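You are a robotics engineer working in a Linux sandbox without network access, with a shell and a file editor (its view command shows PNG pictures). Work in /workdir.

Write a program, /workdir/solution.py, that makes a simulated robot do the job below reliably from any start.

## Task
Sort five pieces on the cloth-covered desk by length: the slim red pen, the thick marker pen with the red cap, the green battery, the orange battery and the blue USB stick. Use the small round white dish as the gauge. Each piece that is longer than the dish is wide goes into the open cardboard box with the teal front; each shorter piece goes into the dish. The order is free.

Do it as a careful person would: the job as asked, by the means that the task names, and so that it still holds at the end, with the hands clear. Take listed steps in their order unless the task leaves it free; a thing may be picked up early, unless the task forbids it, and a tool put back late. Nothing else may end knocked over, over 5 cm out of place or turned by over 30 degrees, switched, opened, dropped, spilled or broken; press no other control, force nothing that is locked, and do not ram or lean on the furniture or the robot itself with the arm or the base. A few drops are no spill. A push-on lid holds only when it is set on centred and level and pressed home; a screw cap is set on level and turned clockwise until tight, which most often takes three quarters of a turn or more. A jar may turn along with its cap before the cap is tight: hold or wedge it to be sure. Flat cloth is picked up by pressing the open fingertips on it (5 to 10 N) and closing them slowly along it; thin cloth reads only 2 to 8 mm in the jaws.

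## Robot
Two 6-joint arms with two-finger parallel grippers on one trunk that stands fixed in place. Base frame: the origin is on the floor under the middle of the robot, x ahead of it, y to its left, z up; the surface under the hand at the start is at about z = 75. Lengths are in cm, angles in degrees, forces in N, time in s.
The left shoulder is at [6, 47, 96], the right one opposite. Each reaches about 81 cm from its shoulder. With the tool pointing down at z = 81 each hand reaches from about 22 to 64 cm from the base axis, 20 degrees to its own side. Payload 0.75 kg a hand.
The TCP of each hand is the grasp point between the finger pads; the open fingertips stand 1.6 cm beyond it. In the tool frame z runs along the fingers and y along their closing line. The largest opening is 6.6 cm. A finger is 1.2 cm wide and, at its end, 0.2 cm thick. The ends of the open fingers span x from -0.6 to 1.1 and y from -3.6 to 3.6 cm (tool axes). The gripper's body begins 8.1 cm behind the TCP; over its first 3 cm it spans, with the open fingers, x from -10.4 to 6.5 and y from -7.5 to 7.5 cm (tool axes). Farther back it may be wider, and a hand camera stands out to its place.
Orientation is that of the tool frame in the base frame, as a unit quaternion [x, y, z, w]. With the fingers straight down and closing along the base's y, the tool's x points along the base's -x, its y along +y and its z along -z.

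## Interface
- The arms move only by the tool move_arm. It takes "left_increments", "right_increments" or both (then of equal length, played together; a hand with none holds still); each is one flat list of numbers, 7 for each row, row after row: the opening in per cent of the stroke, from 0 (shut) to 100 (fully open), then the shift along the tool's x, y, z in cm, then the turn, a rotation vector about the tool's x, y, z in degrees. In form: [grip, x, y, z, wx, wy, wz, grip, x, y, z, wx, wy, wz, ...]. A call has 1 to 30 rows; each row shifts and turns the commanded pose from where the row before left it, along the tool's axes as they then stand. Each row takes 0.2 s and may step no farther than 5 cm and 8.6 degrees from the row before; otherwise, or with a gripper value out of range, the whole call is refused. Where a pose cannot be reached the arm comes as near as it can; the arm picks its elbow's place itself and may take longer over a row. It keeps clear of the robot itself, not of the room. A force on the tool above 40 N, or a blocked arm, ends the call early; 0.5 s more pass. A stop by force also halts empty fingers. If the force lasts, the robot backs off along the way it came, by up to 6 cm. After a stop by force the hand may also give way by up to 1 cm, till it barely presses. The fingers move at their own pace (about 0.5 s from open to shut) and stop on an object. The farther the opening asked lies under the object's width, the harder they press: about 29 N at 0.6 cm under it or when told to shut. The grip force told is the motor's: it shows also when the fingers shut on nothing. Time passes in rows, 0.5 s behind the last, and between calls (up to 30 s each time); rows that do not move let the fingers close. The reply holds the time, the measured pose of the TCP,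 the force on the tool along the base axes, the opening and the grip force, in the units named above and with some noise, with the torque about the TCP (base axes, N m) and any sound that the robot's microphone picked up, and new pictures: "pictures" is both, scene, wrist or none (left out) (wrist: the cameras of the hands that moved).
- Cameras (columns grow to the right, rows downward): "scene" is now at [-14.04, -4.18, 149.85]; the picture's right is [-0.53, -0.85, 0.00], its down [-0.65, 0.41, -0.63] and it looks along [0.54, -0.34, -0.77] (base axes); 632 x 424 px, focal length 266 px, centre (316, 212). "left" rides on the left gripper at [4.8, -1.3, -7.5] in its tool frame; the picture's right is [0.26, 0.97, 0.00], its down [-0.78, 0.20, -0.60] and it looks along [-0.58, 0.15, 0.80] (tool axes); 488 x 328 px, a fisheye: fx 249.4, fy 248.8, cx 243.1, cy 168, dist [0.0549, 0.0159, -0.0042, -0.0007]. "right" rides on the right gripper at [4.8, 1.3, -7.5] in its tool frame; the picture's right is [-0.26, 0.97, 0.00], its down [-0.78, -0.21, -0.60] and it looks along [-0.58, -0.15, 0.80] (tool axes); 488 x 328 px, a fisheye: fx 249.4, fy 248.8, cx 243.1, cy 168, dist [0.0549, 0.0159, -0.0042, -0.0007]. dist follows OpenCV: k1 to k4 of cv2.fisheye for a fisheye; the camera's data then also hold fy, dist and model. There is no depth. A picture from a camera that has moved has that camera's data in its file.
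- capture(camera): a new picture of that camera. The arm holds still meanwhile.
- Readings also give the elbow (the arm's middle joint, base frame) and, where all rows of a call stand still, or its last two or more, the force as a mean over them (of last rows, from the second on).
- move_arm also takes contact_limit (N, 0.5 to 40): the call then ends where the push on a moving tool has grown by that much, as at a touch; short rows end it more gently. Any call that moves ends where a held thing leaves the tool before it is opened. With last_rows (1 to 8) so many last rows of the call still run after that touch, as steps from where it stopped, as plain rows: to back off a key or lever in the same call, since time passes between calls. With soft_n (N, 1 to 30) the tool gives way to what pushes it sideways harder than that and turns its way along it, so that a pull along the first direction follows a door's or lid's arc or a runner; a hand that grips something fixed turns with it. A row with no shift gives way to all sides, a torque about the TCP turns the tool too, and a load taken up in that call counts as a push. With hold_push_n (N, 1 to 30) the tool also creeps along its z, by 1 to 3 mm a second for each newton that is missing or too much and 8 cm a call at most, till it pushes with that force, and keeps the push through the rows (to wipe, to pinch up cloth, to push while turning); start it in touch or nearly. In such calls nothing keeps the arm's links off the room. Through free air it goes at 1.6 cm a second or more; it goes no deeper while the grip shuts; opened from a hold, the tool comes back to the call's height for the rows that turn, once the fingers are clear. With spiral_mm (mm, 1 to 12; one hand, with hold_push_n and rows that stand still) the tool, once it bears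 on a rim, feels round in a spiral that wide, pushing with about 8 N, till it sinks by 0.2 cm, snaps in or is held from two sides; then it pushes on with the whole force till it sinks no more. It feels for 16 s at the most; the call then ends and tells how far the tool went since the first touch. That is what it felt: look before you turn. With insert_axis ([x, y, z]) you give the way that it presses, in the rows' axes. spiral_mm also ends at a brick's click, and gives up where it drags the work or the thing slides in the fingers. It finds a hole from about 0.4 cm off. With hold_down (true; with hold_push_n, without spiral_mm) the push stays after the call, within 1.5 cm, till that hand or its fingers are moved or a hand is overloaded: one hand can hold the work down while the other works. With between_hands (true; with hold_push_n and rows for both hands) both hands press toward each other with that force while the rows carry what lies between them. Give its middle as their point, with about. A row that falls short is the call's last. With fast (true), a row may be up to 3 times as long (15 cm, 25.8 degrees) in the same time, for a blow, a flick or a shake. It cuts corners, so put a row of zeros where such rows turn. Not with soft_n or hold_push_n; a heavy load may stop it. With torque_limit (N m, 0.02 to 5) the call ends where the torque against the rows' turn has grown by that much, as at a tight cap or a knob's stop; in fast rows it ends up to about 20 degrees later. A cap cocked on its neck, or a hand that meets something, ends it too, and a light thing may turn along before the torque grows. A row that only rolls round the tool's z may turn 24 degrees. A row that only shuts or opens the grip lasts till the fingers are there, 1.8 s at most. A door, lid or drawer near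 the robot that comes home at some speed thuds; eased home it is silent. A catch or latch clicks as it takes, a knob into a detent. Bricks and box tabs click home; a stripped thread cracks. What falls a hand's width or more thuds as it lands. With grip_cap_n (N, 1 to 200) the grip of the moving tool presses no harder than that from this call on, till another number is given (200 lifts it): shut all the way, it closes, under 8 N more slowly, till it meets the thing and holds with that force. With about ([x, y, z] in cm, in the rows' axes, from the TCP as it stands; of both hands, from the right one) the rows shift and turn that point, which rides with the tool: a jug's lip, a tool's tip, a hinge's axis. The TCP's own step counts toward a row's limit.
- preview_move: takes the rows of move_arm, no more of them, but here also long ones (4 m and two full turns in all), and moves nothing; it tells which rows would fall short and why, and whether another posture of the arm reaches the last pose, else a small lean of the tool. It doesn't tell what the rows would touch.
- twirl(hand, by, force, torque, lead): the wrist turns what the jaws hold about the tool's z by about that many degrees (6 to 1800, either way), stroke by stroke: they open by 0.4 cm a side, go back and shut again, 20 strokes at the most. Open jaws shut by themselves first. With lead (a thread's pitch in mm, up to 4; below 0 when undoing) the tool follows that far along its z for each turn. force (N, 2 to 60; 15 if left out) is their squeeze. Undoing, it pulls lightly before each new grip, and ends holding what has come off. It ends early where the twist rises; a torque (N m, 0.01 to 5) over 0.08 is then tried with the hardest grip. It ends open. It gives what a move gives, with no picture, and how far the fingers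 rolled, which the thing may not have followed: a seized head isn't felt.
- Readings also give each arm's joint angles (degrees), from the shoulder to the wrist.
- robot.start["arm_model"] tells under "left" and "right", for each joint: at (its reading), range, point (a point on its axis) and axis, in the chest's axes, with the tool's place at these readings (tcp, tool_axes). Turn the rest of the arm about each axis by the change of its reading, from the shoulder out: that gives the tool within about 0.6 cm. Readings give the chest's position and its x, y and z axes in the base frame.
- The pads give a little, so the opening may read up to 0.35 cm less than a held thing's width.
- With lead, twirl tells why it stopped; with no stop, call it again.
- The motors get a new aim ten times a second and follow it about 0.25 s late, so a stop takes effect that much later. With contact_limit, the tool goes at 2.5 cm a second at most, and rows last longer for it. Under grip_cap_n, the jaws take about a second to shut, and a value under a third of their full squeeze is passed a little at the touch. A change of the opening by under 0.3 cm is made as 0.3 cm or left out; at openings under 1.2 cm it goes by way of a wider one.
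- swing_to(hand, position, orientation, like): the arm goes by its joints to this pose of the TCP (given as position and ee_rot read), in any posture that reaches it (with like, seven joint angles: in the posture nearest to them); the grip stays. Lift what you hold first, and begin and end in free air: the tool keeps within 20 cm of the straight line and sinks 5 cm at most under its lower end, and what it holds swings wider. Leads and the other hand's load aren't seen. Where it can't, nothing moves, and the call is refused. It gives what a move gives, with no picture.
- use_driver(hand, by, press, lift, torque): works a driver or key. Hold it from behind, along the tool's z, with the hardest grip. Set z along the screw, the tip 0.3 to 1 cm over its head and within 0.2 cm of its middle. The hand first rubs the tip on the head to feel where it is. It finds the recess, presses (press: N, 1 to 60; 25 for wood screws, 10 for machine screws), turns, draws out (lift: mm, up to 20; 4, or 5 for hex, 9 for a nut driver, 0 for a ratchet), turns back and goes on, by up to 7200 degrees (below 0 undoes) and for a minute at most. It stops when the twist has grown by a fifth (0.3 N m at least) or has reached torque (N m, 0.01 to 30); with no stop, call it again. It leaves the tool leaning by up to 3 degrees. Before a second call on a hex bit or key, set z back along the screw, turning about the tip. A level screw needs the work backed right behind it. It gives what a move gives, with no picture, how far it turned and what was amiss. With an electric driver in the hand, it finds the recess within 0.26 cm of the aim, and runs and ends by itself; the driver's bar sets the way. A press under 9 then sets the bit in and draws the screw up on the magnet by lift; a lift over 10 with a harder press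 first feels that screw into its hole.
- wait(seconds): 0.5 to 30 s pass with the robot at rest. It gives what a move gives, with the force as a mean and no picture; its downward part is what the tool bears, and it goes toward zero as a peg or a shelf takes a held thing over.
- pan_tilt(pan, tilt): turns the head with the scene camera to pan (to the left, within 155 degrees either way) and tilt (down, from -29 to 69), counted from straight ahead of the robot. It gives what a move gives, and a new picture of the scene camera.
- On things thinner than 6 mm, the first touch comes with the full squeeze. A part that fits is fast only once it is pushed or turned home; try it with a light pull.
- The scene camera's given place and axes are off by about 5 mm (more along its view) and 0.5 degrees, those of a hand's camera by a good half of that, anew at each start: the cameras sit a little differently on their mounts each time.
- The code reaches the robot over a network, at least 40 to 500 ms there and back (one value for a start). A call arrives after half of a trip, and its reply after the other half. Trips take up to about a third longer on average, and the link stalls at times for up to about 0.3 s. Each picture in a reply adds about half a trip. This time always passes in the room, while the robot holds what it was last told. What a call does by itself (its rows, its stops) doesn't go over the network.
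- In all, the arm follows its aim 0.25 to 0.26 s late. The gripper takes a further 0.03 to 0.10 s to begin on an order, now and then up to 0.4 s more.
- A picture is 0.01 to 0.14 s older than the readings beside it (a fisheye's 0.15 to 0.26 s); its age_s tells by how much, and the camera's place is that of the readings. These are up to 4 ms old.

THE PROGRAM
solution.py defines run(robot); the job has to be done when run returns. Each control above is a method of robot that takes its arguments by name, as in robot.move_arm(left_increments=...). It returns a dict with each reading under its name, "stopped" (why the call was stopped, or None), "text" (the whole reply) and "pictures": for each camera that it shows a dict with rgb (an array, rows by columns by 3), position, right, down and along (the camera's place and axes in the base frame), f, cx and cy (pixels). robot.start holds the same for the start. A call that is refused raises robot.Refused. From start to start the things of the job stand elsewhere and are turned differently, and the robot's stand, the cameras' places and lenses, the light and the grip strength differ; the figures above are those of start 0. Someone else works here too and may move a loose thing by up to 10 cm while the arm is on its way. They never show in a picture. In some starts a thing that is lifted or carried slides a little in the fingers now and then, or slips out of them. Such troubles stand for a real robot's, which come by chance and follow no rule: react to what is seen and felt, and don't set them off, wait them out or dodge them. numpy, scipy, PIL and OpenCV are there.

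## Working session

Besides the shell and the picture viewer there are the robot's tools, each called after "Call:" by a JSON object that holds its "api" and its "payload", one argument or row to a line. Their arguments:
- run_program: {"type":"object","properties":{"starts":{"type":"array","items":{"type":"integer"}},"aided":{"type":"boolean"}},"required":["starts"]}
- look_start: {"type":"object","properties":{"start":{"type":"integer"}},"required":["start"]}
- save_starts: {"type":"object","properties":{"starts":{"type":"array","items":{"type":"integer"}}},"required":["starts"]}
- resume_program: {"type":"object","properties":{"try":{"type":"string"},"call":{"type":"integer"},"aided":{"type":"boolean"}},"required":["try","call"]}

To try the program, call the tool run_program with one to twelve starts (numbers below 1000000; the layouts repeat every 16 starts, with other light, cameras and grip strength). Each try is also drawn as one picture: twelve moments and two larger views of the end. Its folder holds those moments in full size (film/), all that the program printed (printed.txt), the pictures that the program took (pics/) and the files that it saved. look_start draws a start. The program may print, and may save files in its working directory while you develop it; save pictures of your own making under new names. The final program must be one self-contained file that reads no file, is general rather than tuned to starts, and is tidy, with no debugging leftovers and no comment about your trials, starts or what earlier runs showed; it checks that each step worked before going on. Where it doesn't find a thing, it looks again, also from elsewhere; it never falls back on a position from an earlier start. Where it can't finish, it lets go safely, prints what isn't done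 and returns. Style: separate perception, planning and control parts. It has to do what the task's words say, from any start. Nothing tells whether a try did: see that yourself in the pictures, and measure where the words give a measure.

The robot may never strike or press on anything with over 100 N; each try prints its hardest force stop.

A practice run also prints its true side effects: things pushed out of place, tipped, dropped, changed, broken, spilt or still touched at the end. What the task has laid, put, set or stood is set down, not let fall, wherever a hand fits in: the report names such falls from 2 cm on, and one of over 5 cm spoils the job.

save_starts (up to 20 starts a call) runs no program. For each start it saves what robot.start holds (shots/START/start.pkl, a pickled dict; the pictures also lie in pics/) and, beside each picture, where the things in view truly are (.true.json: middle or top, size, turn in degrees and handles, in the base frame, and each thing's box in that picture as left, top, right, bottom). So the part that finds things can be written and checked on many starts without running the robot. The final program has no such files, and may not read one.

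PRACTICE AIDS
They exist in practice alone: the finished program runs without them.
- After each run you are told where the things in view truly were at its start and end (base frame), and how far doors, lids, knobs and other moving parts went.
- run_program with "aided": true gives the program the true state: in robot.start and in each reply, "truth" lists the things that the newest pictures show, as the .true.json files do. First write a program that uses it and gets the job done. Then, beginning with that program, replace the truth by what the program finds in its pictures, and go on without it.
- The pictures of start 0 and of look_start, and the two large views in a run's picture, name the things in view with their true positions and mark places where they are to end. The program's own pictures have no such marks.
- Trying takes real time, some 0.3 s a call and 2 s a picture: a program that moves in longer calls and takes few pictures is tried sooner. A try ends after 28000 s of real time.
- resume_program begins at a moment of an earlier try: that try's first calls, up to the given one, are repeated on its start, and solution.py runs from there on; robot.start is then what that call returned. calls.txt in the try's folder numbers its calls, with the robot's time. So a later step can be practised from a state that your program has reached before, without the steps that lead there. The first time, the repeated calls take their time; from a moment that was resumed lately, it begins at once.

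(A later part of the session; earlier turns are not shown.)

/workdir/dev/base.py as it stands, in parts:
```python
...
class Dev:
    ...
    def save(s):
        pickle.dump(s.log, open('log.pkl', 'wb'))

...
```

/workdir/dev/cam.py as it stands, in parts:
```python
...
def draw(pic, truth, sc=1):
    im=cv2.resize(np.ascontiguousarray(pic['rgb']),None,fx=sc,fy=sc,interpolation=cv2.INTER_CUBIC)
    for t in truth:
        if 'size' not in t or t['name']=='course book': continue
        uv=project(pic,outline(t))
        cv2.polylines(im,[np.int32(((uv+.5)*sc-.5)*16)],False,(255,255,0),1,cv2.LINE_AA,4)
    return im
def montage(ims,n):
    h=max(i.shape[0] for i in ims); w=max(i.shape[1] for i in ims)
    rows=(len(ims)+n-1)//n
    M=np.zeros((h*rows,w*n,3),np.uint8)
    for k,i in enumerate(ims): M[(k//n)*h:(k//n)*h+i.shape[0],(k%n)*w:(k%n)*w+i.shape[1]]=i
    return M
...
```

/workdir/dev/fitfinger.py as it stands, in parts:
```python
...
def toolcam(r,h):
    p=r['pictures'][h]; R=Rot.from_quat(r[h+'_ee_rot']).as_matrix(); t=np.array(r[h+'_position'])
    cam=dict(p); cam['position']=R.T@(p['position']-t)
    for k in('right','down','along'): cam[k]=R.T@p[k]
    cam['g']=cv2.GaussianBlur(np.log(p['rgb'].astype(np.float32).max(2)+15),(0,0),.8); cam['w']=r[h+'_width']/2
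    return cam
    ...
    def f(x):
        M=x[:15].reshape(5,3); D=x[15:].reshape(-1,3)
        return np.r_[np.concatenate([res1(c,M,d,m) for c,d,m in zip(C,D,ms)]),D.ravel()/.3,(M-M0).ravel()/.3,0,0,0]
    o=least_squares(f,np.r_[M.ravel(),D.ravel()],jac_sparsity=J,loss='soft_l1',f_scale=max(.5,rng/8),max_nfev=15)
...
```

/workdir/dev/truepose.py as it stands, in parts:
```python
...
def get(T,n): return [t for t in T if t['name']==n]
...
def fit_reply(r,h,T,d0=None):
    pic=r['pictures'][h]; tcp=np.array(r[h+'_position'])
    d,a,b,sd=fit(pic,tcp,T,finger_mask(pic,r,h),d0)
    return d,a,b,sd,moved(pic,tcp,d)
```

```bash
cd /workdir && sed -i 's|D.ravel()/.3,(M-M0).ravel()/.3,0,0,0\]|D.ravel()/.3,((M-M0)/[[.3,.01,.3],[.3,.01,.3],[.3,.3,.02],[.3,.01,.3],[.3,.3,.02]]).ravel(),0,0,0]|' dev/fitfinger.py && sed -i 's|M0=np.array.*|M0=np.array([[.8,0.0,1.7],[-.1,0.0,1.8],[-2.7,.8,-5.5],[.8,.15,1.7],[2.0,2.4,-3.7]])|' dev/fitfinger.py && python3 dev/fitfinger.py | sed -n 7,14p
mkdir -p src && cat > src/a_head.py <<'EOF'
"""Sort five pieces on a desk by length, with a round dish as the gauge.

Pieces that are shorter than the dish is wide are laid into the dish; longer ones are turned
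upright and lowered into the open box. The program has four parts: perception (pictures to
poses), planning (poses to hand poses and paths), control (paths to calls of the robot) and
the job, which ties them together and checks every step. Lengths are in cm, angles in degrees.
"""
import itertools
from dataclasses import dataclass, field, replace

import cv2
import numpy as np
from scipy.optimize import least_squares
from scipy.spatial.transform import Rotation

DESK_Z = 75.0
UP = np.array([0.0, 0.0, 1.0])
SIDES = ("left", "right")

# The robot's own build: the plate that carries the arms, and the fingers in the tool frame.
PLATE_FRONT, PLATE_TOP = 17.5, 83.3
FULL_OPENING = 6.6
TIP = np.array([0.3, 0.0, 1.75])
# Sections of one finger: z, its span in x, and its inner and outer face beyond half the opening.
FINGER_SECTIONS = np.array([(1.75, -0.2, 0.85, 0.0, 0.2), (-3.6, -2.1, 2.0, 0.5, 2.4),
                            (-4.3, -2.3, 2.65, 0.6, 2.6), (-5.5, -2.7, 2.65, 0.7, 2.8),
                            (-7.5, -2.2, 2.2, 0.8, 2.8)])
# Edges of a finger's outline as the hand camera sees it: start, end, the outward direction.
FINGER_EDGES = (((-0.16, 0.02, 1.52), (-2.2, 0.6, -4.4), (-1, 0, 0)),
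                ((0.43, 0.0, 1.72), (0.08, 0.0, 1.73), (0, 0, 1)),
                ((0.85, 0.24, 1.49), (1.52, 1.5, -1.54), (1, 1, 0)))


@dataclass(frozen=True)
class Kind:
    """What a piece looks like. Bands are its coloured parts: from, to (along it) and radius."""
    name: str
    colour: str
    length: float
    width: float
    height: float
    bands: tuple


KINDS = (Kind("USB stick", "blue", 5.4, 1.9, 1.0, ((-2.7, 1.5, 0.95),)),
         Kind("green battery", "green", 5.0, 1.4, 1.4, ((-2.4, 2.4, 0.7),)),
         Kind("orange battery", "orange", 5.0, 1.4, 1.4, ((-2.4, 2.4, 0.7),)),
         Kind("marker pen", "red", 13.5, 1.7, 1.7, ((-6.75, -5.8, 0.75), (2.6, 6.75, 0.88))),
         Kind("slim pen", "red", 14.2, 1.05, 1.05, ((-6.5, 2.4, 0.52),)))

DISH_HEIGHT, DISH_FLOOR = 2.4, 0.4
BOX_DEPTH, BOX_LENGTH, BOX_HEIGHT, BOX_TEAL = 5.8, 13.9, 13.7, 9.6


# ======================================================================================
# Geometry
# ======================================================================================

def unit(v):
    v = np.asarray(v, float)
    return v / np.maximum(np.linalg.norm(v, axis=-1, keepdims=True), 1e-9)


def vectors(x, y, z):
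    return np.stack(np.broadcast_arrays(x, y, z), -1).astype(float)


def level(heading):
    """The horizontal unit vector with this heading."""
    return vectors(np.cos(np.radians(heading)), np.sin(np.radians(heading)), 0.0)


def heading_of(v):
    return np.degrees(np.arctan2(v[..., 1], v[..., 0]))


def wrapped(angle, period=360.0):
    return (angle + period / 2) % period - period / 2


def turn(axis, angle):
    """Rotation matrices about the x, y or z axis (0, 1 or 2)."""
    angle = np.radians(np.asarray(angle, float))
    i, j = (axis + 1) % 3, (axis + 2) % 3
    matrix = np.zeros(angle.shape + (3, 3))
    matrix[..., axis, axis] = 1.0
    matrix[..., i, i] = matrix[..., j, j] = np.cos(angle)
    matrix[..., j, i] = np.sin(angle)
    matrix[..., i, j] = -np.sin(angle)
    return matrix


def from_rotvec(rotvec):
    return Rotation.from_rotvec(rotvec, degrees=True).as_matrix()


def to_rotvec(matrix):
    return Rotation.from_matrix(matrix).as_rotvec(degrees=True)


def tool_axes(heading, tilt=0.0, roll=0.0):
    """Fingers down and camera facing the heading; then the fingers tilted toward the heading
    and rolled about it."""
    return turn(2, heading) @ turn(0, roll) @ turn(1, 180.0 - np.asarray(tilt, float))


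def grid(*values):
    """Every combination of the values, one flat array for each argument."""
    return [axis.ravel() for axis in np.meshgrid(*values, indexing="ij")]


def finger_points(opening, steps=4):
    """Corner points of both fingers in the tool frame, as [finger, section, corner, xyz]."""
    where = np.linspace(0, len(FINGER_SECTIONS) - 1, steps * (len(FINGER_SECTIONS) - 1) + 1)
    z, x0, x1, y0, y1 = (np.interp(where, np.arange(len(column)), column)
                         for column in FINGER_SECTIONS.T)
    one = np.stack([vectors(x, y + opening / 2, z)
                    for x, y in itertools.product((x0, x1), (y0, y1))], 1)
    return np.stack([one, one * [1, -1, 1]])
EOF
cat > src/b_picture.py <<'EOF'


# ======================================================================================
# Perception: pictures and cameras
# ======================================================================================

def ramp(value, low, high):
    return np.clip((value - low) / (high - low), 0.0, 1.0)


def disc(radius):
    return cv2.getStructuringElement(cv2.MORPH_ELLIPSE, (2 * radius + 1, 2 * radius + 1))


class Picture:
    """One picture with its camera's pose, and colour maps that run from 0 to 1."""

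    def __init__(self, data):
        self.rgb = np.asarray(data["rgb"])[..., :3].astype(np.float32)
        self.position = np.array(data["position"], float)
        axes = np.array([data["right"], data["down"], data["along"]], float).T
        self.axes = Rotation.from_matrix(axes).as_matrix()
        self.focal = np.array([data["f"], data.get("fy", data["f"])], float)
        self.centre = np.array([data["cx"], data["cy"]], float) - 0.5
        self.dist = data.get("dist") if data.get("model") == "fisheye" else None
        self.free = np.ones(self.rgb.shape[:2], np.float32)
        self.free[[0, -1]] = self.free[:, [0, -1]] = 0.0
        self._maps = {}

    def _bent(self, angle):
        return angle * np.polyval([*self.dist[::-1], 1.0], angle ** 2)

    def project(self, points):
        local = (points - self.position) @ self.axes
        side, depth = local[..., :2], local[..., 2:]
        if self.dist is None:
            return self.centre + self.focal * side / np.maximum(depth, 1e-3)
        radius = np.maximum(np.linalg.norm(side, axis=-1, keepdims=True), 1e-9)
        angle = np.minimum(np.arctan2(radius, depth), 1.6)
        return self.centre + self.focal * side / radius * self._bent(angle)

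    def rays(self, pixels):
        side = (np.asarray(pixels, float) - self.centre) / self.focal
        radius = np.maximum(np.linalg.norm(side, axis=-1, keepdims=True), 1e-9)
        table = np.linspace(0.0, 1.6, 400)
        angle = np.arctan(radius) if self.dist is None else np.interp(radius, self._bent(table), table)
        return np.concatenate([side / radius * np.sin(angle), np.cos(angle)], -1) @ self.axes.T

    def on_level(self, pixels, z):
        """Where the pixels' rays meet the horizontal plane at z."""
        rays = self.rays(pixels)
        return self.position + rays * ((z - self.position[2]) / np.minimum(rays[..., 2:], -1e-3))

    @staticmethod
    def sample(image, pixels):
        flat = np.clip(pixels, -9, 9999).reshape(-1, pixels.shape[-2], 2).astype(np.float32)
        return cv2.remap(image, flat, None, cv2.INTER_LINEAR).reshape(pixels.shape[:-1])

    def sees(self, points):
        """The share of the points that lie in the picture and aren't known to be hidden."""
        return float(self.sample(self.free, self.project(points)).mean())

    def hide(self, groups, margin):
        """Marks as hidden what lies behind the hull of each group of points."""
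        mask = np.zeros(self.free.shape, np.uint8)
        for points in groups:
            pixels = np.clip(self.project(points), -3000, 3000)
            cv2.fillConvexPoly(mask, cv2.convexHull(np.rint(pixels).astype(np.int32)), 1)
        self.free[cv2.dilate(mask, disc(margin)) > 0] = 0.0

    def balanced(self):
        """The picture scaled so that its bright, colourless parts (the cloth) are white."""
        if "balanced" not in self._maps:
            smooth = cv2.GaussianBlur(self.rgb, (0, 0), 0.7)
            pixels = smooth[::3, ::3][self.free[::3, ::3] > 0]
            red, green, blue = pixels.T + 1.0
            pale = ((np.abs(np.log(red / green) - 0.06) < 0.16) & (np.abs(np.log(blue / green) + 0.08) < 0.2)
                    & (red > 0.92 * blue) & (green > 70) & (pixels.max(1) < 250))
            white = np.array([170.0, 160.0, 147.0], np.float32)
            if pale.sum() > 200:
                white = np.median(pixels[pale & (green >= np.median(green[pale]))], axis=0)
            self._maps["balanced"] = smooth / white
        return self._maps["balanced"]

    def map(self, name):
        if name not in self._maps:
            self._maps[name] = colour_map(self.balanced(), name).astype(np.float32)
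        return self._maps[name]


def colour_map(image, name):
    red, green, blue = np.moveaxis(image, -1, 0)
    top = image.max(-1)
    if name == "bright":
        return top
    chroma = top - image.min(-1)
    saturation = chroma / (top + 0.06)
    hue = np.degrees(np.arctan2(np.sqrt(3.0) * (green - blue), 2 * red - green - blue))

    def hues(middle, sure, doubtful):
        return ramp(np.abs(wrapped(hue - middle)), doubtful, sure)

    if name == "red":
        return hues(0, 12, 22) * ramp(saturation, 0.18, 0.5) * ramp(chroma, 0.03, 0.12)
    if name == "orange":
        return hues(33, 10, 18) * ramp(saturation, 0.35, 0.6) * ramp(chroma, 0.08, 0.3)
    if name == "green":
        return hues(130, 25, 42) * ramp(saturation, 0.14, 0.4) * ramp(chroma, 0.04, 0.16)
    if name == "blue":
        return hues(220, 14, 24) * ramp(saturation, 0.12, 0.4) * ramp(chroma, 0.04, 0.14)
    if name == "teal":
        return hues(192, 13, 22) * ramp(saturation, 0.25, 0.5) * ramp(chroma, 0.03, 0.1)
    if name == "card":
        return hues(45, 16, 30) * ramp(saturation, 0.07, 0.2)
    if name == "cover":
        return hues(195, 35, 55) * ramp(saturation, 0.04, 0.12) * ramp(saturation, 0.45, 0.35) * ramp(top, 0.25, 0.4)
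    if name == "white":
        return ramp(saturation, 0.25, 0.15) * ramp(top, 0.35, 0.55)
    if name == "black":
        return ramp(top, 0.3, 0.2) * ramp(chroma, 0.1, 0.05)
    raise KeyError(name)


def straight_edges(picture):
    """Rays to both ends of each straight edge in the picture."""
    focal, size = 230.0, np.array([760, 440])
    u, v = np.meshgrid(np.arange(size[0]), np.arange(size[1]))

    def rays(pixels):
        return unit(np.concatenate([(pixels - size / 2) / focal, np.ones_like(pixels[..., :1])], -1)) @ picture.axes.T

    source = picture.project(picture.position + rays(np.stack([u, v], -1))).astype(np.float32)
    grey = 255.0 * (cv2.GaussianBlur(picture.rgb.mean(-1), (0, 0), 0.6) / 255.0) ** 0.75
    flat = cv2.remap(grey, source, None, cv2.INTER_LINEAR, borderMode=cv2.BORDER_REPLICATE)
    found = cv2.createLineSegmentDetector(cv2.LSD_REFINE_STD).detect(flat.astype(np.uint8))[0]
    if found is None:
        return np.zeros((0, 2, 3))
    ends = rays(found.reshape(-1, 2, 2).astype(float))
    probes = unit(ends[:, :1] + np.linspace(0.1, 0.9, 5)[:, None] * (ends[:, 1:] - ends[:, :1]))
    free = picture.sample(cv2.erode(picture.free, disc(3)), picture.project(picture.position + probes))
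    return ends[(free.min(1) > 0.5) & (np.linalg.norm(ends[:, 1] - ends[:, 0], axis=1) > 0.05)]


def edge_misfits(ends, room):
    """For each edge, how far it is from running along the nearest axis of the room, in units of
    its own noise. room holds the axes as columns, and may be a stack of such."""
    normal, middle = unit(np.cross(ends[:, 0], ends[:, 1])), unit(ends.sum(1))
    noise = np.hypot(0.0035 / np.linalg.norm(ends[:, 1] - ends[:, 0], axis=1), 0.003)
    spread = np.sqrt(np.maximum(1.0 - (middle @ room) ** 2, 0.02))
    return (np.abs(normal @ room) / spread).min(-1) / noise


def room_axes(picture):
    """The directions along which most edges of the furniture run, as a rotation about z."""
    yaws = np.arange(-45.0, 45.0, 0.1)
    votes = (1.0 / (1.0 + edge_misfits(straight_edges(picture), turn(2, yaws)) ** 2 / 4)).sum(1)
    return turn(2, yaws[votes.argmax()])


def camera_twist(picture, room, guess, spread):
    """The rotation vector that brings the picture's edges in line with the room's axes."""
    ends = straight_edges(picture)
    if len(ends) < 4:
        return guess
    weight = np.minimum(np.linalg.norm(ends[:, 1] - ends[:, 0], axis=1) / 0.15, 2.0)
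    best = np.array(guess, float)
    for step, reach, slack in ((0.5 * spread, 5, max(1.0, spread)), (0.25, 4, 1.0), (0.08, 3, 1.0)):
        trials = best + step * np.stack(grid(*[np.arange(-reach, reach + 1)] * 3), 1)
        misfits = edge_misfits(ends, from_rotvec(-trials) @ room) / slack
        cost = (np.log1p(np.minimum(misfits, 3.5) ** 2) * weight).sum(1)
        best = trials[(cost + 0.5 * (((trials - guess) / spread) ** 2).sum(1)).argmin()]
    return best
EOF
cat > dev/build.sh <<'EOF'
#!/bin/sh
cd /workdir && cat src/[a-z]_*.py > dev/sol.py
EOF
chmod +x dev/build.sh; dev/build.sh
cat > dev/t_twist.py <<'EOF'
import sys,json,time; sys.path.insert(0,'dev')
from truepose import *
import sol
np.set_printoptions(precision=2,suppress=True,linewidth=200)
def truth(s):
    T={}
    for c in('scene','left','right'):
        for t in json.load(open(f'shots/{s}/pics/000_{c}.true.json'))['things']: T[t['name'],tuple(t['centre'])]=t
    return list(T.values())
if __name__=='__main__':
  E=[];Y=[];S=[]
  for s in range(40):
    st=pickle.load(open(f'shots/{s}/start.pkl','rb')); T=truth(s)
    P=sol.Picture(st['pictures']['scene']); Y.append(sol.to_rotvec(sol.room_axes(P))[2]); S.append(sol.camera_twist(P,np.eye(3),np.zeros(3),.5))
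    for h in('left','right'):
        P=sol.Picture(st['pictures'][h]); p=np.array(st[h+'_position']); R=Rot.from_quat(st[h+'_ee_rot']).as_matrix()
        F=p+sol.finger_points(6.6)@R.T
        P.hide([F[i,j:j+2].reshape(-1,3) for i in(0,1) for j in range(F.shape[1]-1)],14)
        t=time.time(); w=sol.camera_twist(P,np.eye(3),np.zeros(3),3); t=time.time()-t
        d,a,b,sd,q=fit_reply(st,h,T,np.r_[0,0,0,w])
        if a>90 and sd[3:].max()<.6:
            E.append(w-d[3:]); 
            if abs(E[-1]).max()>1.2: print(s,h,w,d,a,sd,t)
  E=np.array(E); print(len(E),E.mean(0),E.std(0),np.median(abs(E),axis=0)); print(np.array(Y)); print(np.std(S,0),np.mean(S,0))
EOF
python3 dev/t_twist.py
```

```text
3 0.20159942719088486 [ 0.004  0.009 -0.008] [0.241 0.197 0.415]
[[-0.049 -0.002  1.687]
 [-0.129 -0.005  1.87 ]
 [-2.785  0.722 -5.5  ]
 [ 0.68   0.15   2.169]
 [ 1.923  2.483 -3.7  ]]
[-0.008 -0.005  0.048] [ 0.016  0.024 -0.064] [0.236 0.198 0.29 ] [0.244 0.195 0.504]
[[-0.323 -0.101  0.064]
3 right [-1.67 -2.74 -3.25] [-0.64  1.67  1.31 -3.42 -4.1  -4.32] 114 [0.15 0.12 0.09 0.18 0.24 0.12] 0.057214975357055664
10 right [-0.42  6.17 -2.75] [-0.79 -0.15  1.31 -1.93  3.05 -3.62] 127 [0.17 0.12 0.09 0.18 0.28 0.12] 0.05766153335571289
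13 right [-0.25  1.92  0.  ] [-0.84  0.17  0.82 -0.6   0.45 -0.31] 121 [0.24 0.12 0.09 0.15 0.41 0.15] 0.060430288314819336
14 left [-2.75  2.74 -0.25] [-1.11 -1.01  0.6  -1.95  0.9  -0.26] 169 [0.18 0.4  0.1  0.51 0.25 0.12] 0.06893539428710938
26 left [-1.75  1.   -0.33] [-0.18  0.97 -0.14 -3.1   0.38 -0.47] 172 [0.23 0.4  0.16 0.53 0.33 0.12] 0.05989789962768555
26 right [-1.    5.08 -2.75] [ 0.1  -0.5   0.76 -1.63  3.07 -3.37] 115 [0.16 0.12 0.11 0.18 0.25 0.13] 0.05950331687927246
28 right [-1.24  3.58 -2.83] [-0.48  1.68  0.8  -2.99 -3.72 -3.56] 110 [0.16 0.17 0.12 0.25 0.24 0.13] 0.061368465423583984
30 right [1.   1.59 1.25] [-0.63  0.2   0.88  0.54  3.57  0.57] 139 [0.13 0.1  0.09 0.16 0.22 0.11] 0.05733442306518555
31 right [-0.84 -4.16 -2.67] [ 0.14  1.73  1.12 -2.56 -3.72 -3.47] 124 [0.13 0.14 0.12 0.22 0.21 0.13] 0.060225725173950195
32 right [-2.17 -0.92  1.58] [ 0.11  0.79  0.38 -4.02 -1.85  1.13] 126 [0.1  0.11 0.14 0.19 0.17 0.13] 0.058188676834106445
36 left [-0.92 -2.83  3.08] [-0.75  0.6  -0.16 -2.44 -2.47  2.4 ] 150 [0.2  0.34 0.13 0.5  0.3  0.1 ] 0.06284165382385254
36 right [-0.67  0.5  -0.42] [-0.44  0.91  0.39 -1.61 -0.95 -1.11] 117 [0.2  0.15 0.1  0.22 0.29 0.16] 0.06254434585571289
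33 [0.7  0.61 0.47] [0.6  1.49 0.25] [0.56 0.44 0.45]
[ 0.1 -0.1  0.1  0.4  0.1  0.   0.2  0.2  0.2 -0.4  0.   0.1 -0.2 -0.4 -0.5  0.4  0.1 -0.3  0.1  0.   0.   0.1 -1.  -0.3  0.1 -0.4 -0.1  0.3 -0.1  0.1  0.2  0.  -0.5 -0.4 -0.3  0.2 -0.1  0.3  0.5
  0.2]
[0.25 0.27 0.28] [-0.05  0.04  0.02]
```

```bash
cd /workdir && python3 -c "
import sys; sys.path.insert(0,'dev')
from t_twist import *
ims=[]
for s,h in ((28,'right'),(10,'right'),(36,'left')):
    st=pickle.load(open(f'shots/{s}/start.pkl','rb')); T=truth(s)
    P=sol.Picture(st['pictures'][h]); p=np.array(st[h+'_position']); R=Rot.from_quat(st[h+'_ee_rot']).as_matrix()
    F=p+sol.finger_points(6.6)@R.T
    P.hide([F[i,j:j+2].reshape(-1,3) for i in(0,1) for j in range(F.shape[1]-1)],14)
    w=sol.camera_twist(P,np.eye(3),np.zeros(3),3)
    d,a,b,sd,q=fit_reply(st,h,T,np.r_[0,0,0,w])
    e=sol.straight_edges(P)
    for k,x in enumerate((w,d[3:])):
        m=sol.edge_misfits(e,sol.from_rotvec(-x)); print(x,len(e),(m<1.5).sum())
        im=draw(q,T,1.6) if k else draw(q,[],1.6)
        for E,mm in zip(e,m):
            uv=P.project(P.position+np.linspace(E[0],E[1],8)); cv2.polylines(im,[np.int32(uv*1.6*16)],False,(0,255,0) if mm<1.5 else (0,128,255) if mm<3.5 else (255,0,0),1,cv2.LINE_AA,4)
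        ims.append(im[:430])
save('v/a.png',montage(ims,2))
"
```

```text
[-1.24  3.58 -2.83] 82 54
[-2.99 -3.72 -3.56] 82 48
[-0.42  6.17 -2.75] 76 50
[-1.93  3.05 -3.62] 76 47
[-0.92 -2.83  3.08] 91 43
[-2.44 -2.47  2.4 ] 91 39
```

View /workdir/v/a.png

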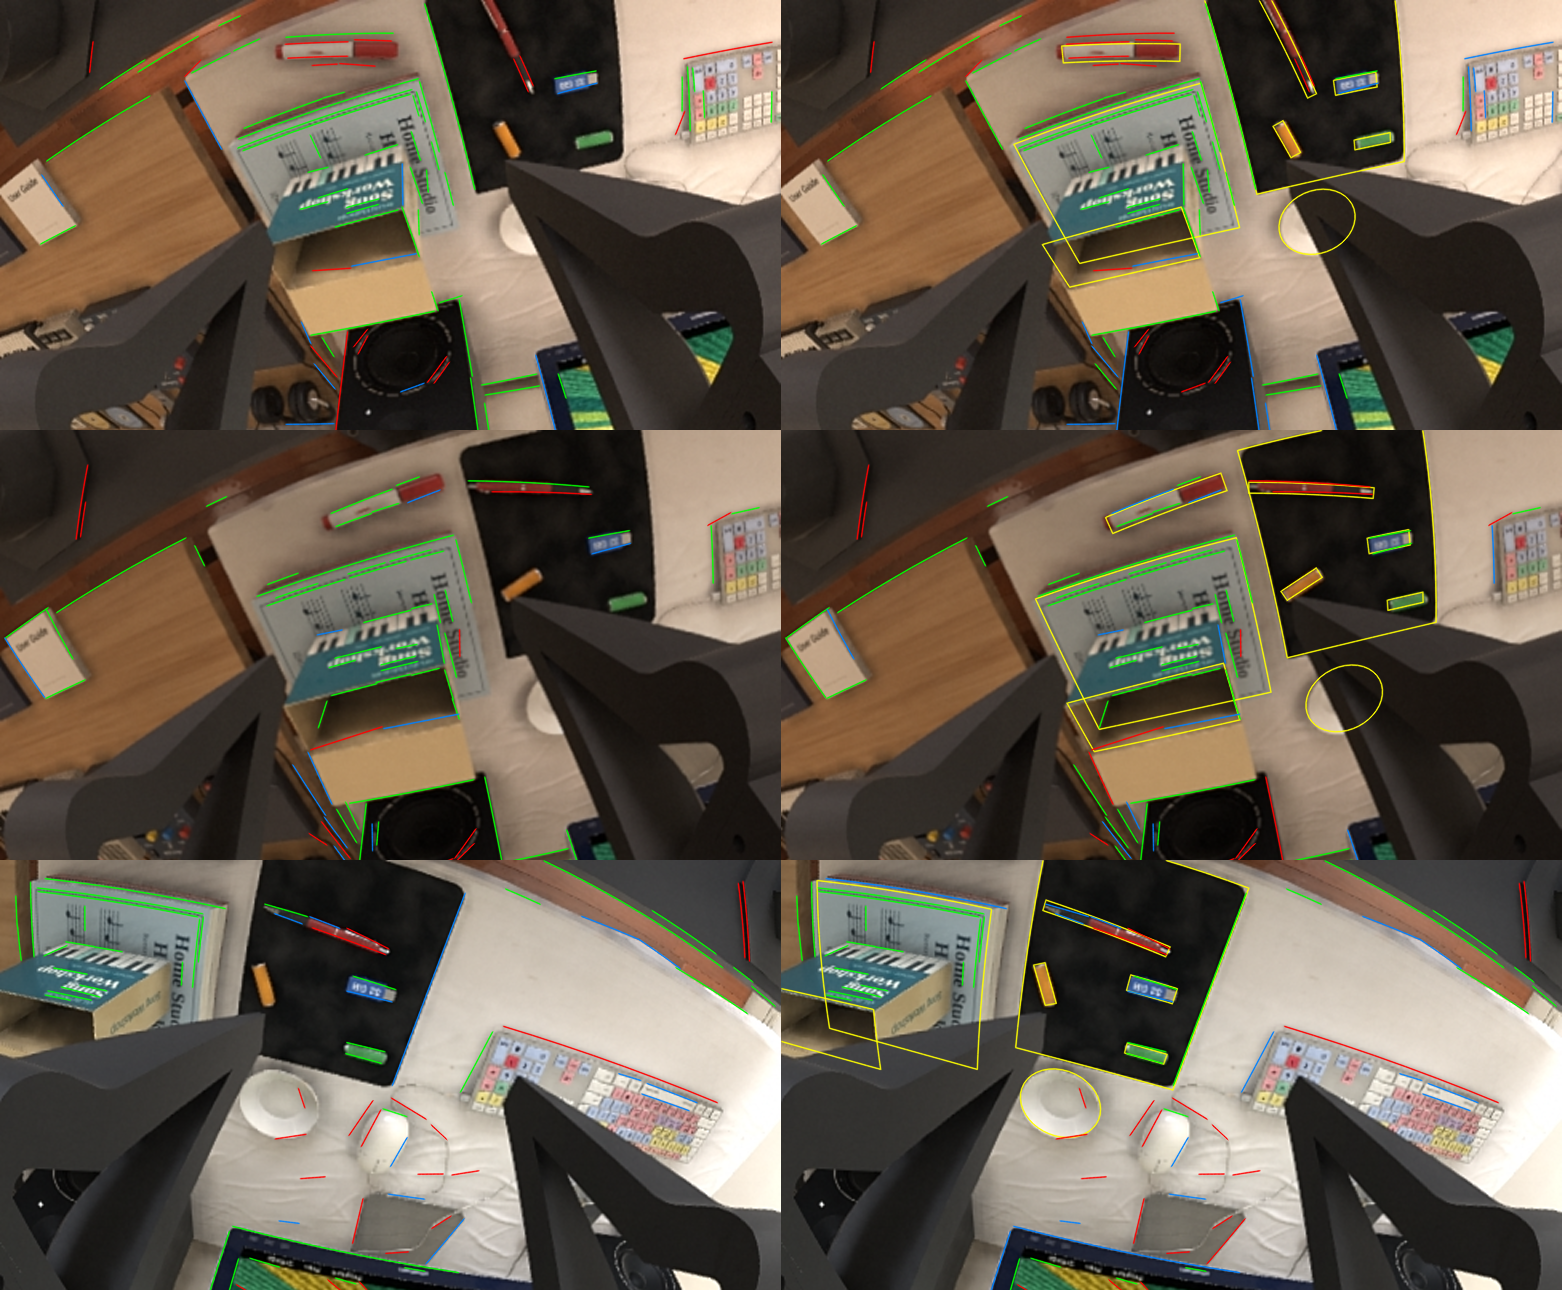

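```bash
cd /workdir; ls; ls dev src runs shots | head -120
```

```text
dev
pics
runs
shots
solution.py
src
start0
v
dev:
base.py
build.sh
cam.py
finger.pkl
fitfinger.py
sol.py
t_twist.py
truepose.py

runs:
002_start12
003_start15
004_start12

shots:
0
1
10
11
12
13
14
15
16
17
18
19
2
20
21
22
23
24
25
26
27
28
29
3
30
31
32
33
34
35
36
37
38
39
4
40
41
42
43
44
45
46
47
48
49
5
50
51
52
53
54
55
6
7
8
9

src:
a_head.py
b_picture.py
```

```bash
cd /workdir; cat src/a_head.py; cat src/b_picture.py
```

```text
"""Sort five pieces on a desk by length, with a round dish as the gauge.

Pieces that are shorter than the dish is wide are laid into the dish; longer ones are turned
upright and lowered into the open box. The program has four parts: perception (pictures to
poses), planning (poses to hand poses and paths), control (paths to calls of the robot) and
the job, which ties them together and checks every step. Lengths are in cm, angles in degrees.
"""
import itertools
from dataclasses import dataclass, field, replace

import cv2
import numpy as np
from scipy.optimize import least_squares
from scipy.spatial.transform import Rotation

DESK_Z = 75.0
UP = np.array([0.0, 0.0, 1.0])
SIDES = ("left", "right")

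# The robot's own build: the plate that carries the arms, and the fingers in the tool frame.
PLATE_FRONT, PLATE_TOP = 17.5, 83.3
FULL_OPENING = 6.6
TIP = np.array([0.3, 0.0, 1.75])
# Sections of one finger: z, its span in x, and its inner and outer face beyond half the opening.
FINGER_SECTIONS = np.array([(1.75, -0.2, 0.85, 0.0, 0.2), (-3.6, -2.1, 2.0, 0.5, 2.4),
                            (-4.3, -2.3, 2.65, 0.6, 2.6), (-5.5, -2.7, 2.65, 0.7, 2.8),
                            (-7.5, -2.2, 2.2, 0.8, 2.8)])
# Edges of a finger's outline as the hand camera sees it: start, end, the outward direction.
FINGER_EDGES = (((-0.16, 0.02, 1.52), (-2.2, 0.6, -4.4), (-1, 0, 0)),
                ((0.43, 0.0, 1.72), (0.08, 0.0, 1.73), (0, 0, 1)),
                ((0.85, 0.24, 1.49), (1.52, 1.5, -1.54), (1, 1, 0)))


@dataclass(frozen=True)
class Kind:
    """What a piece looks like. Bands are its coloured parts: from, to (along it) and radius."""
    name: str
    colour: str
    length: float
    width: float
    height: float
    bands: tuple


KINDS = (Kind("USB stick", "blue", 5.4, 1.9, 1.0, ((-2.7, 1.5, 0.95),)),
         Kind("green battery", "green", 5.0, 1.4, 1.4, ((-2.4, 2.4, 0.7),)),
         Kind("orange battery", "orange", 5.0, 1.4, 1.4, ((-2.4, 2.4, 0.7),)),
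         Kind("marker pen", "red", 13.5, 1.7, 1.7, ((-6.75, -5.8, 0.75), (2.6, 6.75, 0.88))),
         Kind("slim pen", "red", 14.2, 1.05, 1.05, ((-6.5, 2.4, 0.52),)))

DISH_HEIGHT, DISH_FLOOR = 2.4, 0.4
BOX_DEPTH, BOX_LENGTH, BOX_HEIGHT, BOX_TEAL = 5.8, 13.9, 13.7, 9.6


# ======================================================================================
# Geometry
# ======================================================================================

def unit(v):
    v = np.asarray(v, float)
    return v / np.maximum(np.linalg.norm(v, axis=-1, keepdims=True), 1e-9)


def vectors(x, y, z):
    return np.stack(np.broadcast_arrays(x, y, z), -1).astype(float)


def level(heading):
    """The horizontal unit vector with this heading."""
    return vectors(np.cos(np.radians(heading)), np.sin(np.radians(heading)), 0.0)


def heading_of(v):
    return np.degrees(np.arctan2(v[..., 1], v[..., 0]))


def wrapped(angle, period=360.0):
    return (angle + period / 2) % period - period / 2


def turn(axis, angle):
    """Rotation matrices about the x, y or z axis (0, 1 or 2)."""
    angle = np.radians(np.asarray(angle, float))
    i, j = (axis + 1) % 3, (axis + 2) % 3
    matrix = np.zeros(angle.shape + (3, 3))
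    matrix[..., axis, axis] = 1.0
    matrix[..., i, i] = matrix[..., j, j] = np.cos(angle)
    matrix[..., j, i] = np.sin(angle)
    matrix[..., i, j] = -np.sin(angle)
    return matrix


def from_rotvec(rotvec):
    return Rotation.from_rotvec(rotvec, degrees=True).as_matrix()


def to_rotvec(matrix):
    return Rotation.from_matrix(matrix).as_rotvec(degrees=True)


def tool_axes(heading, tilt=0.0, roll=0.0):
    """Fingers down and camera facing the heading; then the fingers tilted toward the heading
    and rolled about it."""
    return turn(2, heading) @ turn(0, roll) @ turn(1, 180.0 - np.asarray(tilt, float))


def grid(*values):
    """Every combination of the values, one flat array for each argument."""
    return [axis.ravel() for axis in np.meshgrid(*values, indexing="ij")]


def finger_points(opening, steps=4):
    """Corner points of both fingers in the tool frame, as [finger, section, corner, xyz]."""
    where = np.linspace(0, len(FINGER_SECTIONS) - 1, steps * (len(FINGER_SECTIONS) - 1) + 1)
    z, x0, x1, y0, y1 = (np.interp(where, np.arange(len(column)), column)
                         for column in FINGER_SECTIONS.T)
    one = np.stack([vectors(x, y + opening / 2, z)
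                    for x, y in itertools.product((x0, x1), (y0, y1))], 1)
    return np.stack([one, one * [1, -1, 1]])


# ======================================================================================
# Perception: pictures and cameras
# ======================================================================================

def ramp(value, low, high):
    return np.clip((value - low) / (high - low), 0.0, 1.0)


def disc(radius):
    return cv2.getStructuringElement(cv2.MORPH_ELLIPSE, (2 * radius + 1, 2 * radius + 1))


class Picture:
    """One picture with its camera's pose, and colour maps that run from 0 to 1."""

    def __init__(self, data):
        self.rgb = np.asarray(data["rgb"])[..., :3].astype(np.float32)
        self.position = np.array(data["position"], float)
        axes = np.array([data["right"], data["down"], data["along"]], float).T
        self.axes = Rotation.from_matrix(axes).as_matrix()
        self.focal = np.array([data["f"], data.get("fy", data["f"])], float)
        self.centre = np.array([data["cx"], data["cy"]], float) - 0.5
        self.dist = data.get("dist") if data.get("model") == "fisheye" else None
        self.free = np.ones(self.rgb.shape[:2], np.float32)
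        self.free[[0, -1]] = self.free[:, [0, -1]] = 0.0
        self._maps = {}

    def _bent(self, angle):
        return angle * np.polyval([*self.dist[::-1], 1.0], angle ** 2)

    def project(self, points):
        local = (points - self.position) @ self.axes
        side, depth = local[..., :2], local[..., 2:]
        if self.dist is None:
            return self.centre + self.focal * side / np.maximum(depth, 1e-3)
        radius = np.maximum(np.linalg.norm(side, axis=-1, keepdims=True), 1e-9)
        angle = np.minimum(np.arctan2(radius, depth), 1.6)
        return self.centre + self.focal * side / radius * self._bent(angle)

    def rays(self, pixels):
        side = (np.asarray(pixels, float) - self.centre) / self.focal
        radius = np.maximum(np.linalg.norm(side, axis=-1, keepdims=True), 1e-9)
        table = np.linspace(0.0, 1.6, 400)
        angle = np.arctan(radius) if self.dist is None else np.interp(radius, self._bent(table), table)
        return np.concatenate([side / radius * np.sin(angle), np.cos(angle)], -1) @ self.axes.T

    def on_level(self, pixels, z):
        """Where the pixels' rays meet the horizontal plane at z."""
        rays = self.rays(pixels)
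        return self.position + rays * ((z - self.position[2]) / np.minimum(rays[..., 2:], -1e-3))

    @staticmethod
    def sample(image, pixels):
        flat = np.clip(pixels, -9, 9999).reshape(-1, pixels.shape[-2], 2).astype(np.float32)
        return cv2.remap(image, flat, None, cv2.INTER_LINEAR).reshape(pixels.shape[:-1])

    def sees(self, points):
        """The share of the points that lie in the picture and aren't known to be hidden."""
        return float(self.sample(self.free, self.project(points)).mean())

    def hide(self, groups, margin):
        """Marks as hidden what lies behind the hull of each group of points."""
        mask = np.zeros(self.free.shape, np.uint8)
        for points in groups:
            pixels = np.clip(self.project(points), -3000, 3000)
            cv2.fillConvexPoly(mask, cv2.convexHull(np.rint(pixels).astype(np.int32)), 1)
        self.free[cv2.dilate(mask, disc(margin)) > 0] = 0.0

    def balanced(self):
        """The picture scaled so that its bright, colourless parts (the cloth) are white."""
        if "balanced" not in self._maps:
            smooth = cv2.GaussianBlur(self.rgb, (0, 0), 0.7)
            pixels = smooth[::3, ::3][self.free[::3, ::3] > 0]
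            red, green, blue = pixels.T + 1.0
            pale = ((np.abs(np.log(red / green) - 0.06) < 0.16) & (np.abs(np.log(blue / green) + 0.08) < 0.2)
                    & (red > 0.92 * blue) & (green > 70) & (pixels.max(1) < 250))
            white = np.array([170.0, 160.0, 147.0], np.float32)
            if pale.sum() > 200:
                white = np.median(pixels[pale & (green >= np.median(green[pale]))], axis=0)
            self._maps["balanced"] = smooth / white
        return self._maps["balanced"]

    def map(self, name):
        if name not in self._maps:
            self._maps[name] = colour_map(self.balanced(), name).astype(np.float32)
        return self._maps[name]


def colour_map(image, name):
    red, green, blue = np.moveaxis(image, -1, 0)
    top = image.max(-1)
    if name == "bright":
        return top
    chroma = top - image.min(-1)
    saturation = chroma / (top + 0.06)
    hue = np.degrees(np.arctan2(np.sqrt(3.0) * (green - blue), 2 * red - green - blue))

    def hues(middle, sure, doubtful):
        return ramp(np.abs(wrapped(hue - middle)), doubtful, sure)

    if name == "red":
        return hues(0, 12, 22) * ramp(saturation, 0.18, 0.5) * ramp(chroma, 0.03, 0.12)
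    if name == "orange":
        return hues(33, 10, 18) * ramp(saturation, 0.35, 0.6) * ramp(chroma, 0.08, 0.3)
    if name == "green":
        return hues(130, 25, 42) * ramp(saturation, 0.14, 0.4) * ramp(chroma, 0.04, 0.16)
    if name == "blue":
        return hues(220, 14, 24) * ramp(saturation, 0.12, 0.4) * ramp(chroma, 0.04, 0.14)
    if name == "teal":
        return hues(192, 13, 22) * ramp(saturation, 0.25, 0.5) * ramp(chroma, 0.03, 0.1)
    if name == "card":
        return hues(45, 16, 30) * ramp(saturation, 0.07, 0.2)
    if name == "cover":
        return hues(195, 35, 55) * ramp(saturation, 0.04, 0.12) * ramp(saturation, 0.45, 0.35) * ramp(top, 0.25, 0.4)
    if name == "white":
        return ramp(saturation, 0.25, 0.15) * ramp(top, 0.35, 0.55)
    if name == "black":
        return ramp(top, 0.3, 0.2) * ramp(chroma, 0.1, 0.05)
    raise KeyError(name)


def straight_edges(picture):
    """Rays to both ends of each straight edge in the picture."""
    focal, size = 230.0, np.array([760, 440])
    u, v = np.meshgrid(np.arange(size[0]), np.arange(size[1]))

    def rays(pixels):
        return unit(np.concatenate([(pixels - size / 2) / focal, np.ones_like(pixels[..., :1])], -1)) @ picture.axes.T

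    source = picture.project(picture.position + rays(np.stack([u, v], -1))).astype(np.float32)
    grey = 255.0 * (cv2.GaussianBlur(picture.rgb.mean(-1), (0, 0), 0.6) / 255.0) ** 0.75
    flat = cv2.remap(grey, source, None, cv2.INTER_LINEAR, borderMode=cv2.BORDER_REPLICATE)
    found = cv2.createLineSegmentDetector(cv2.LSD_REFINE_STD).detect(flat.astype(np.uint8))[0]
    if found is None:
        return np.zeros((0, 2, 3))
    ends = rays(found.reshape(-1, 2, 2).astype(float))
    probes = unit(ends[:, :1] + np.linspace(0.1, 0.9, 5)[:, None] * (ends[:, 1:] - ends[:, :1]))
    free = picture.sample(cv2.erode(picture.free, disc(3)), picture.project(picture.position + probes))
    return ends[(free.min(1) > 0.5) & (np.linalg.norm(ends[:, 1] - ends[:, 0], axis=1) > 0.05)]


def edge_misfits(ends, room):
    """For each edge, how far it is from running along the nearest axis of the room, in units of
    its own noise. room holds the axes as columns, and may be a stack of such."""
    normal, middle = unit(np.cross(ends[:, 0], ends[:, 1])), unit(ends.sum(1))
    noise = np.hypot(0.0035 / np.linalg.norm(ends[:, 1] - ends[:, 0], axis=1), 0.003)
    spread = np.sqrt(np.maximum(1.0 - (middle @ room) ** 2, 0.02))
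    return (np.abs(normal @ room) / spread).min(-1) / noise


def room_axes(picture):
    """The directions along which most edges of the furniture run, as a rotation about z."""
    yaws = np.arange(-45.0, 45.0, 0.1)
    votes = (1.0 / (1.0 + edge_misfits(straight_edges(picture), turn(2, yaws)) ** 2 / 4)).sum(1)
    return turn(2, yaws[votes.argmax()])


def camera_twist(picture, room, guess, spread):
    """The rotation vector that brings the picture's edges in line with the room's axes."""
    ends = straight_edges(picture)
    if len(ends) < 4:
        return guess
    weight = np.minimum(np.linalg.norm(ends[:, 1] - ends[:, 0], axis=1) / 0.15, 2.0)
    best = np.array(guess, float)
    for step, reach, slack in ((0.5 * spread, 5, max(1.0, spread)), (0.25, 4, 1.0), (0.08, 3, 1.0)):
        trials = best + step * np.stack(grid(*[np.arange(-reach, reach + 1)] * 3), 1)
        misfits = edge_misfits(ends, from_rotvec(-trials) @ room) / slack
        cost = (np.log1p(np.minimum(misfits, 3.5) ** 2) * weight).sum(1)
        best = trials[(cost + 0.5 * (((trials - guess) / spread) ** 2).sum(1)).argmin()]
    return best
```

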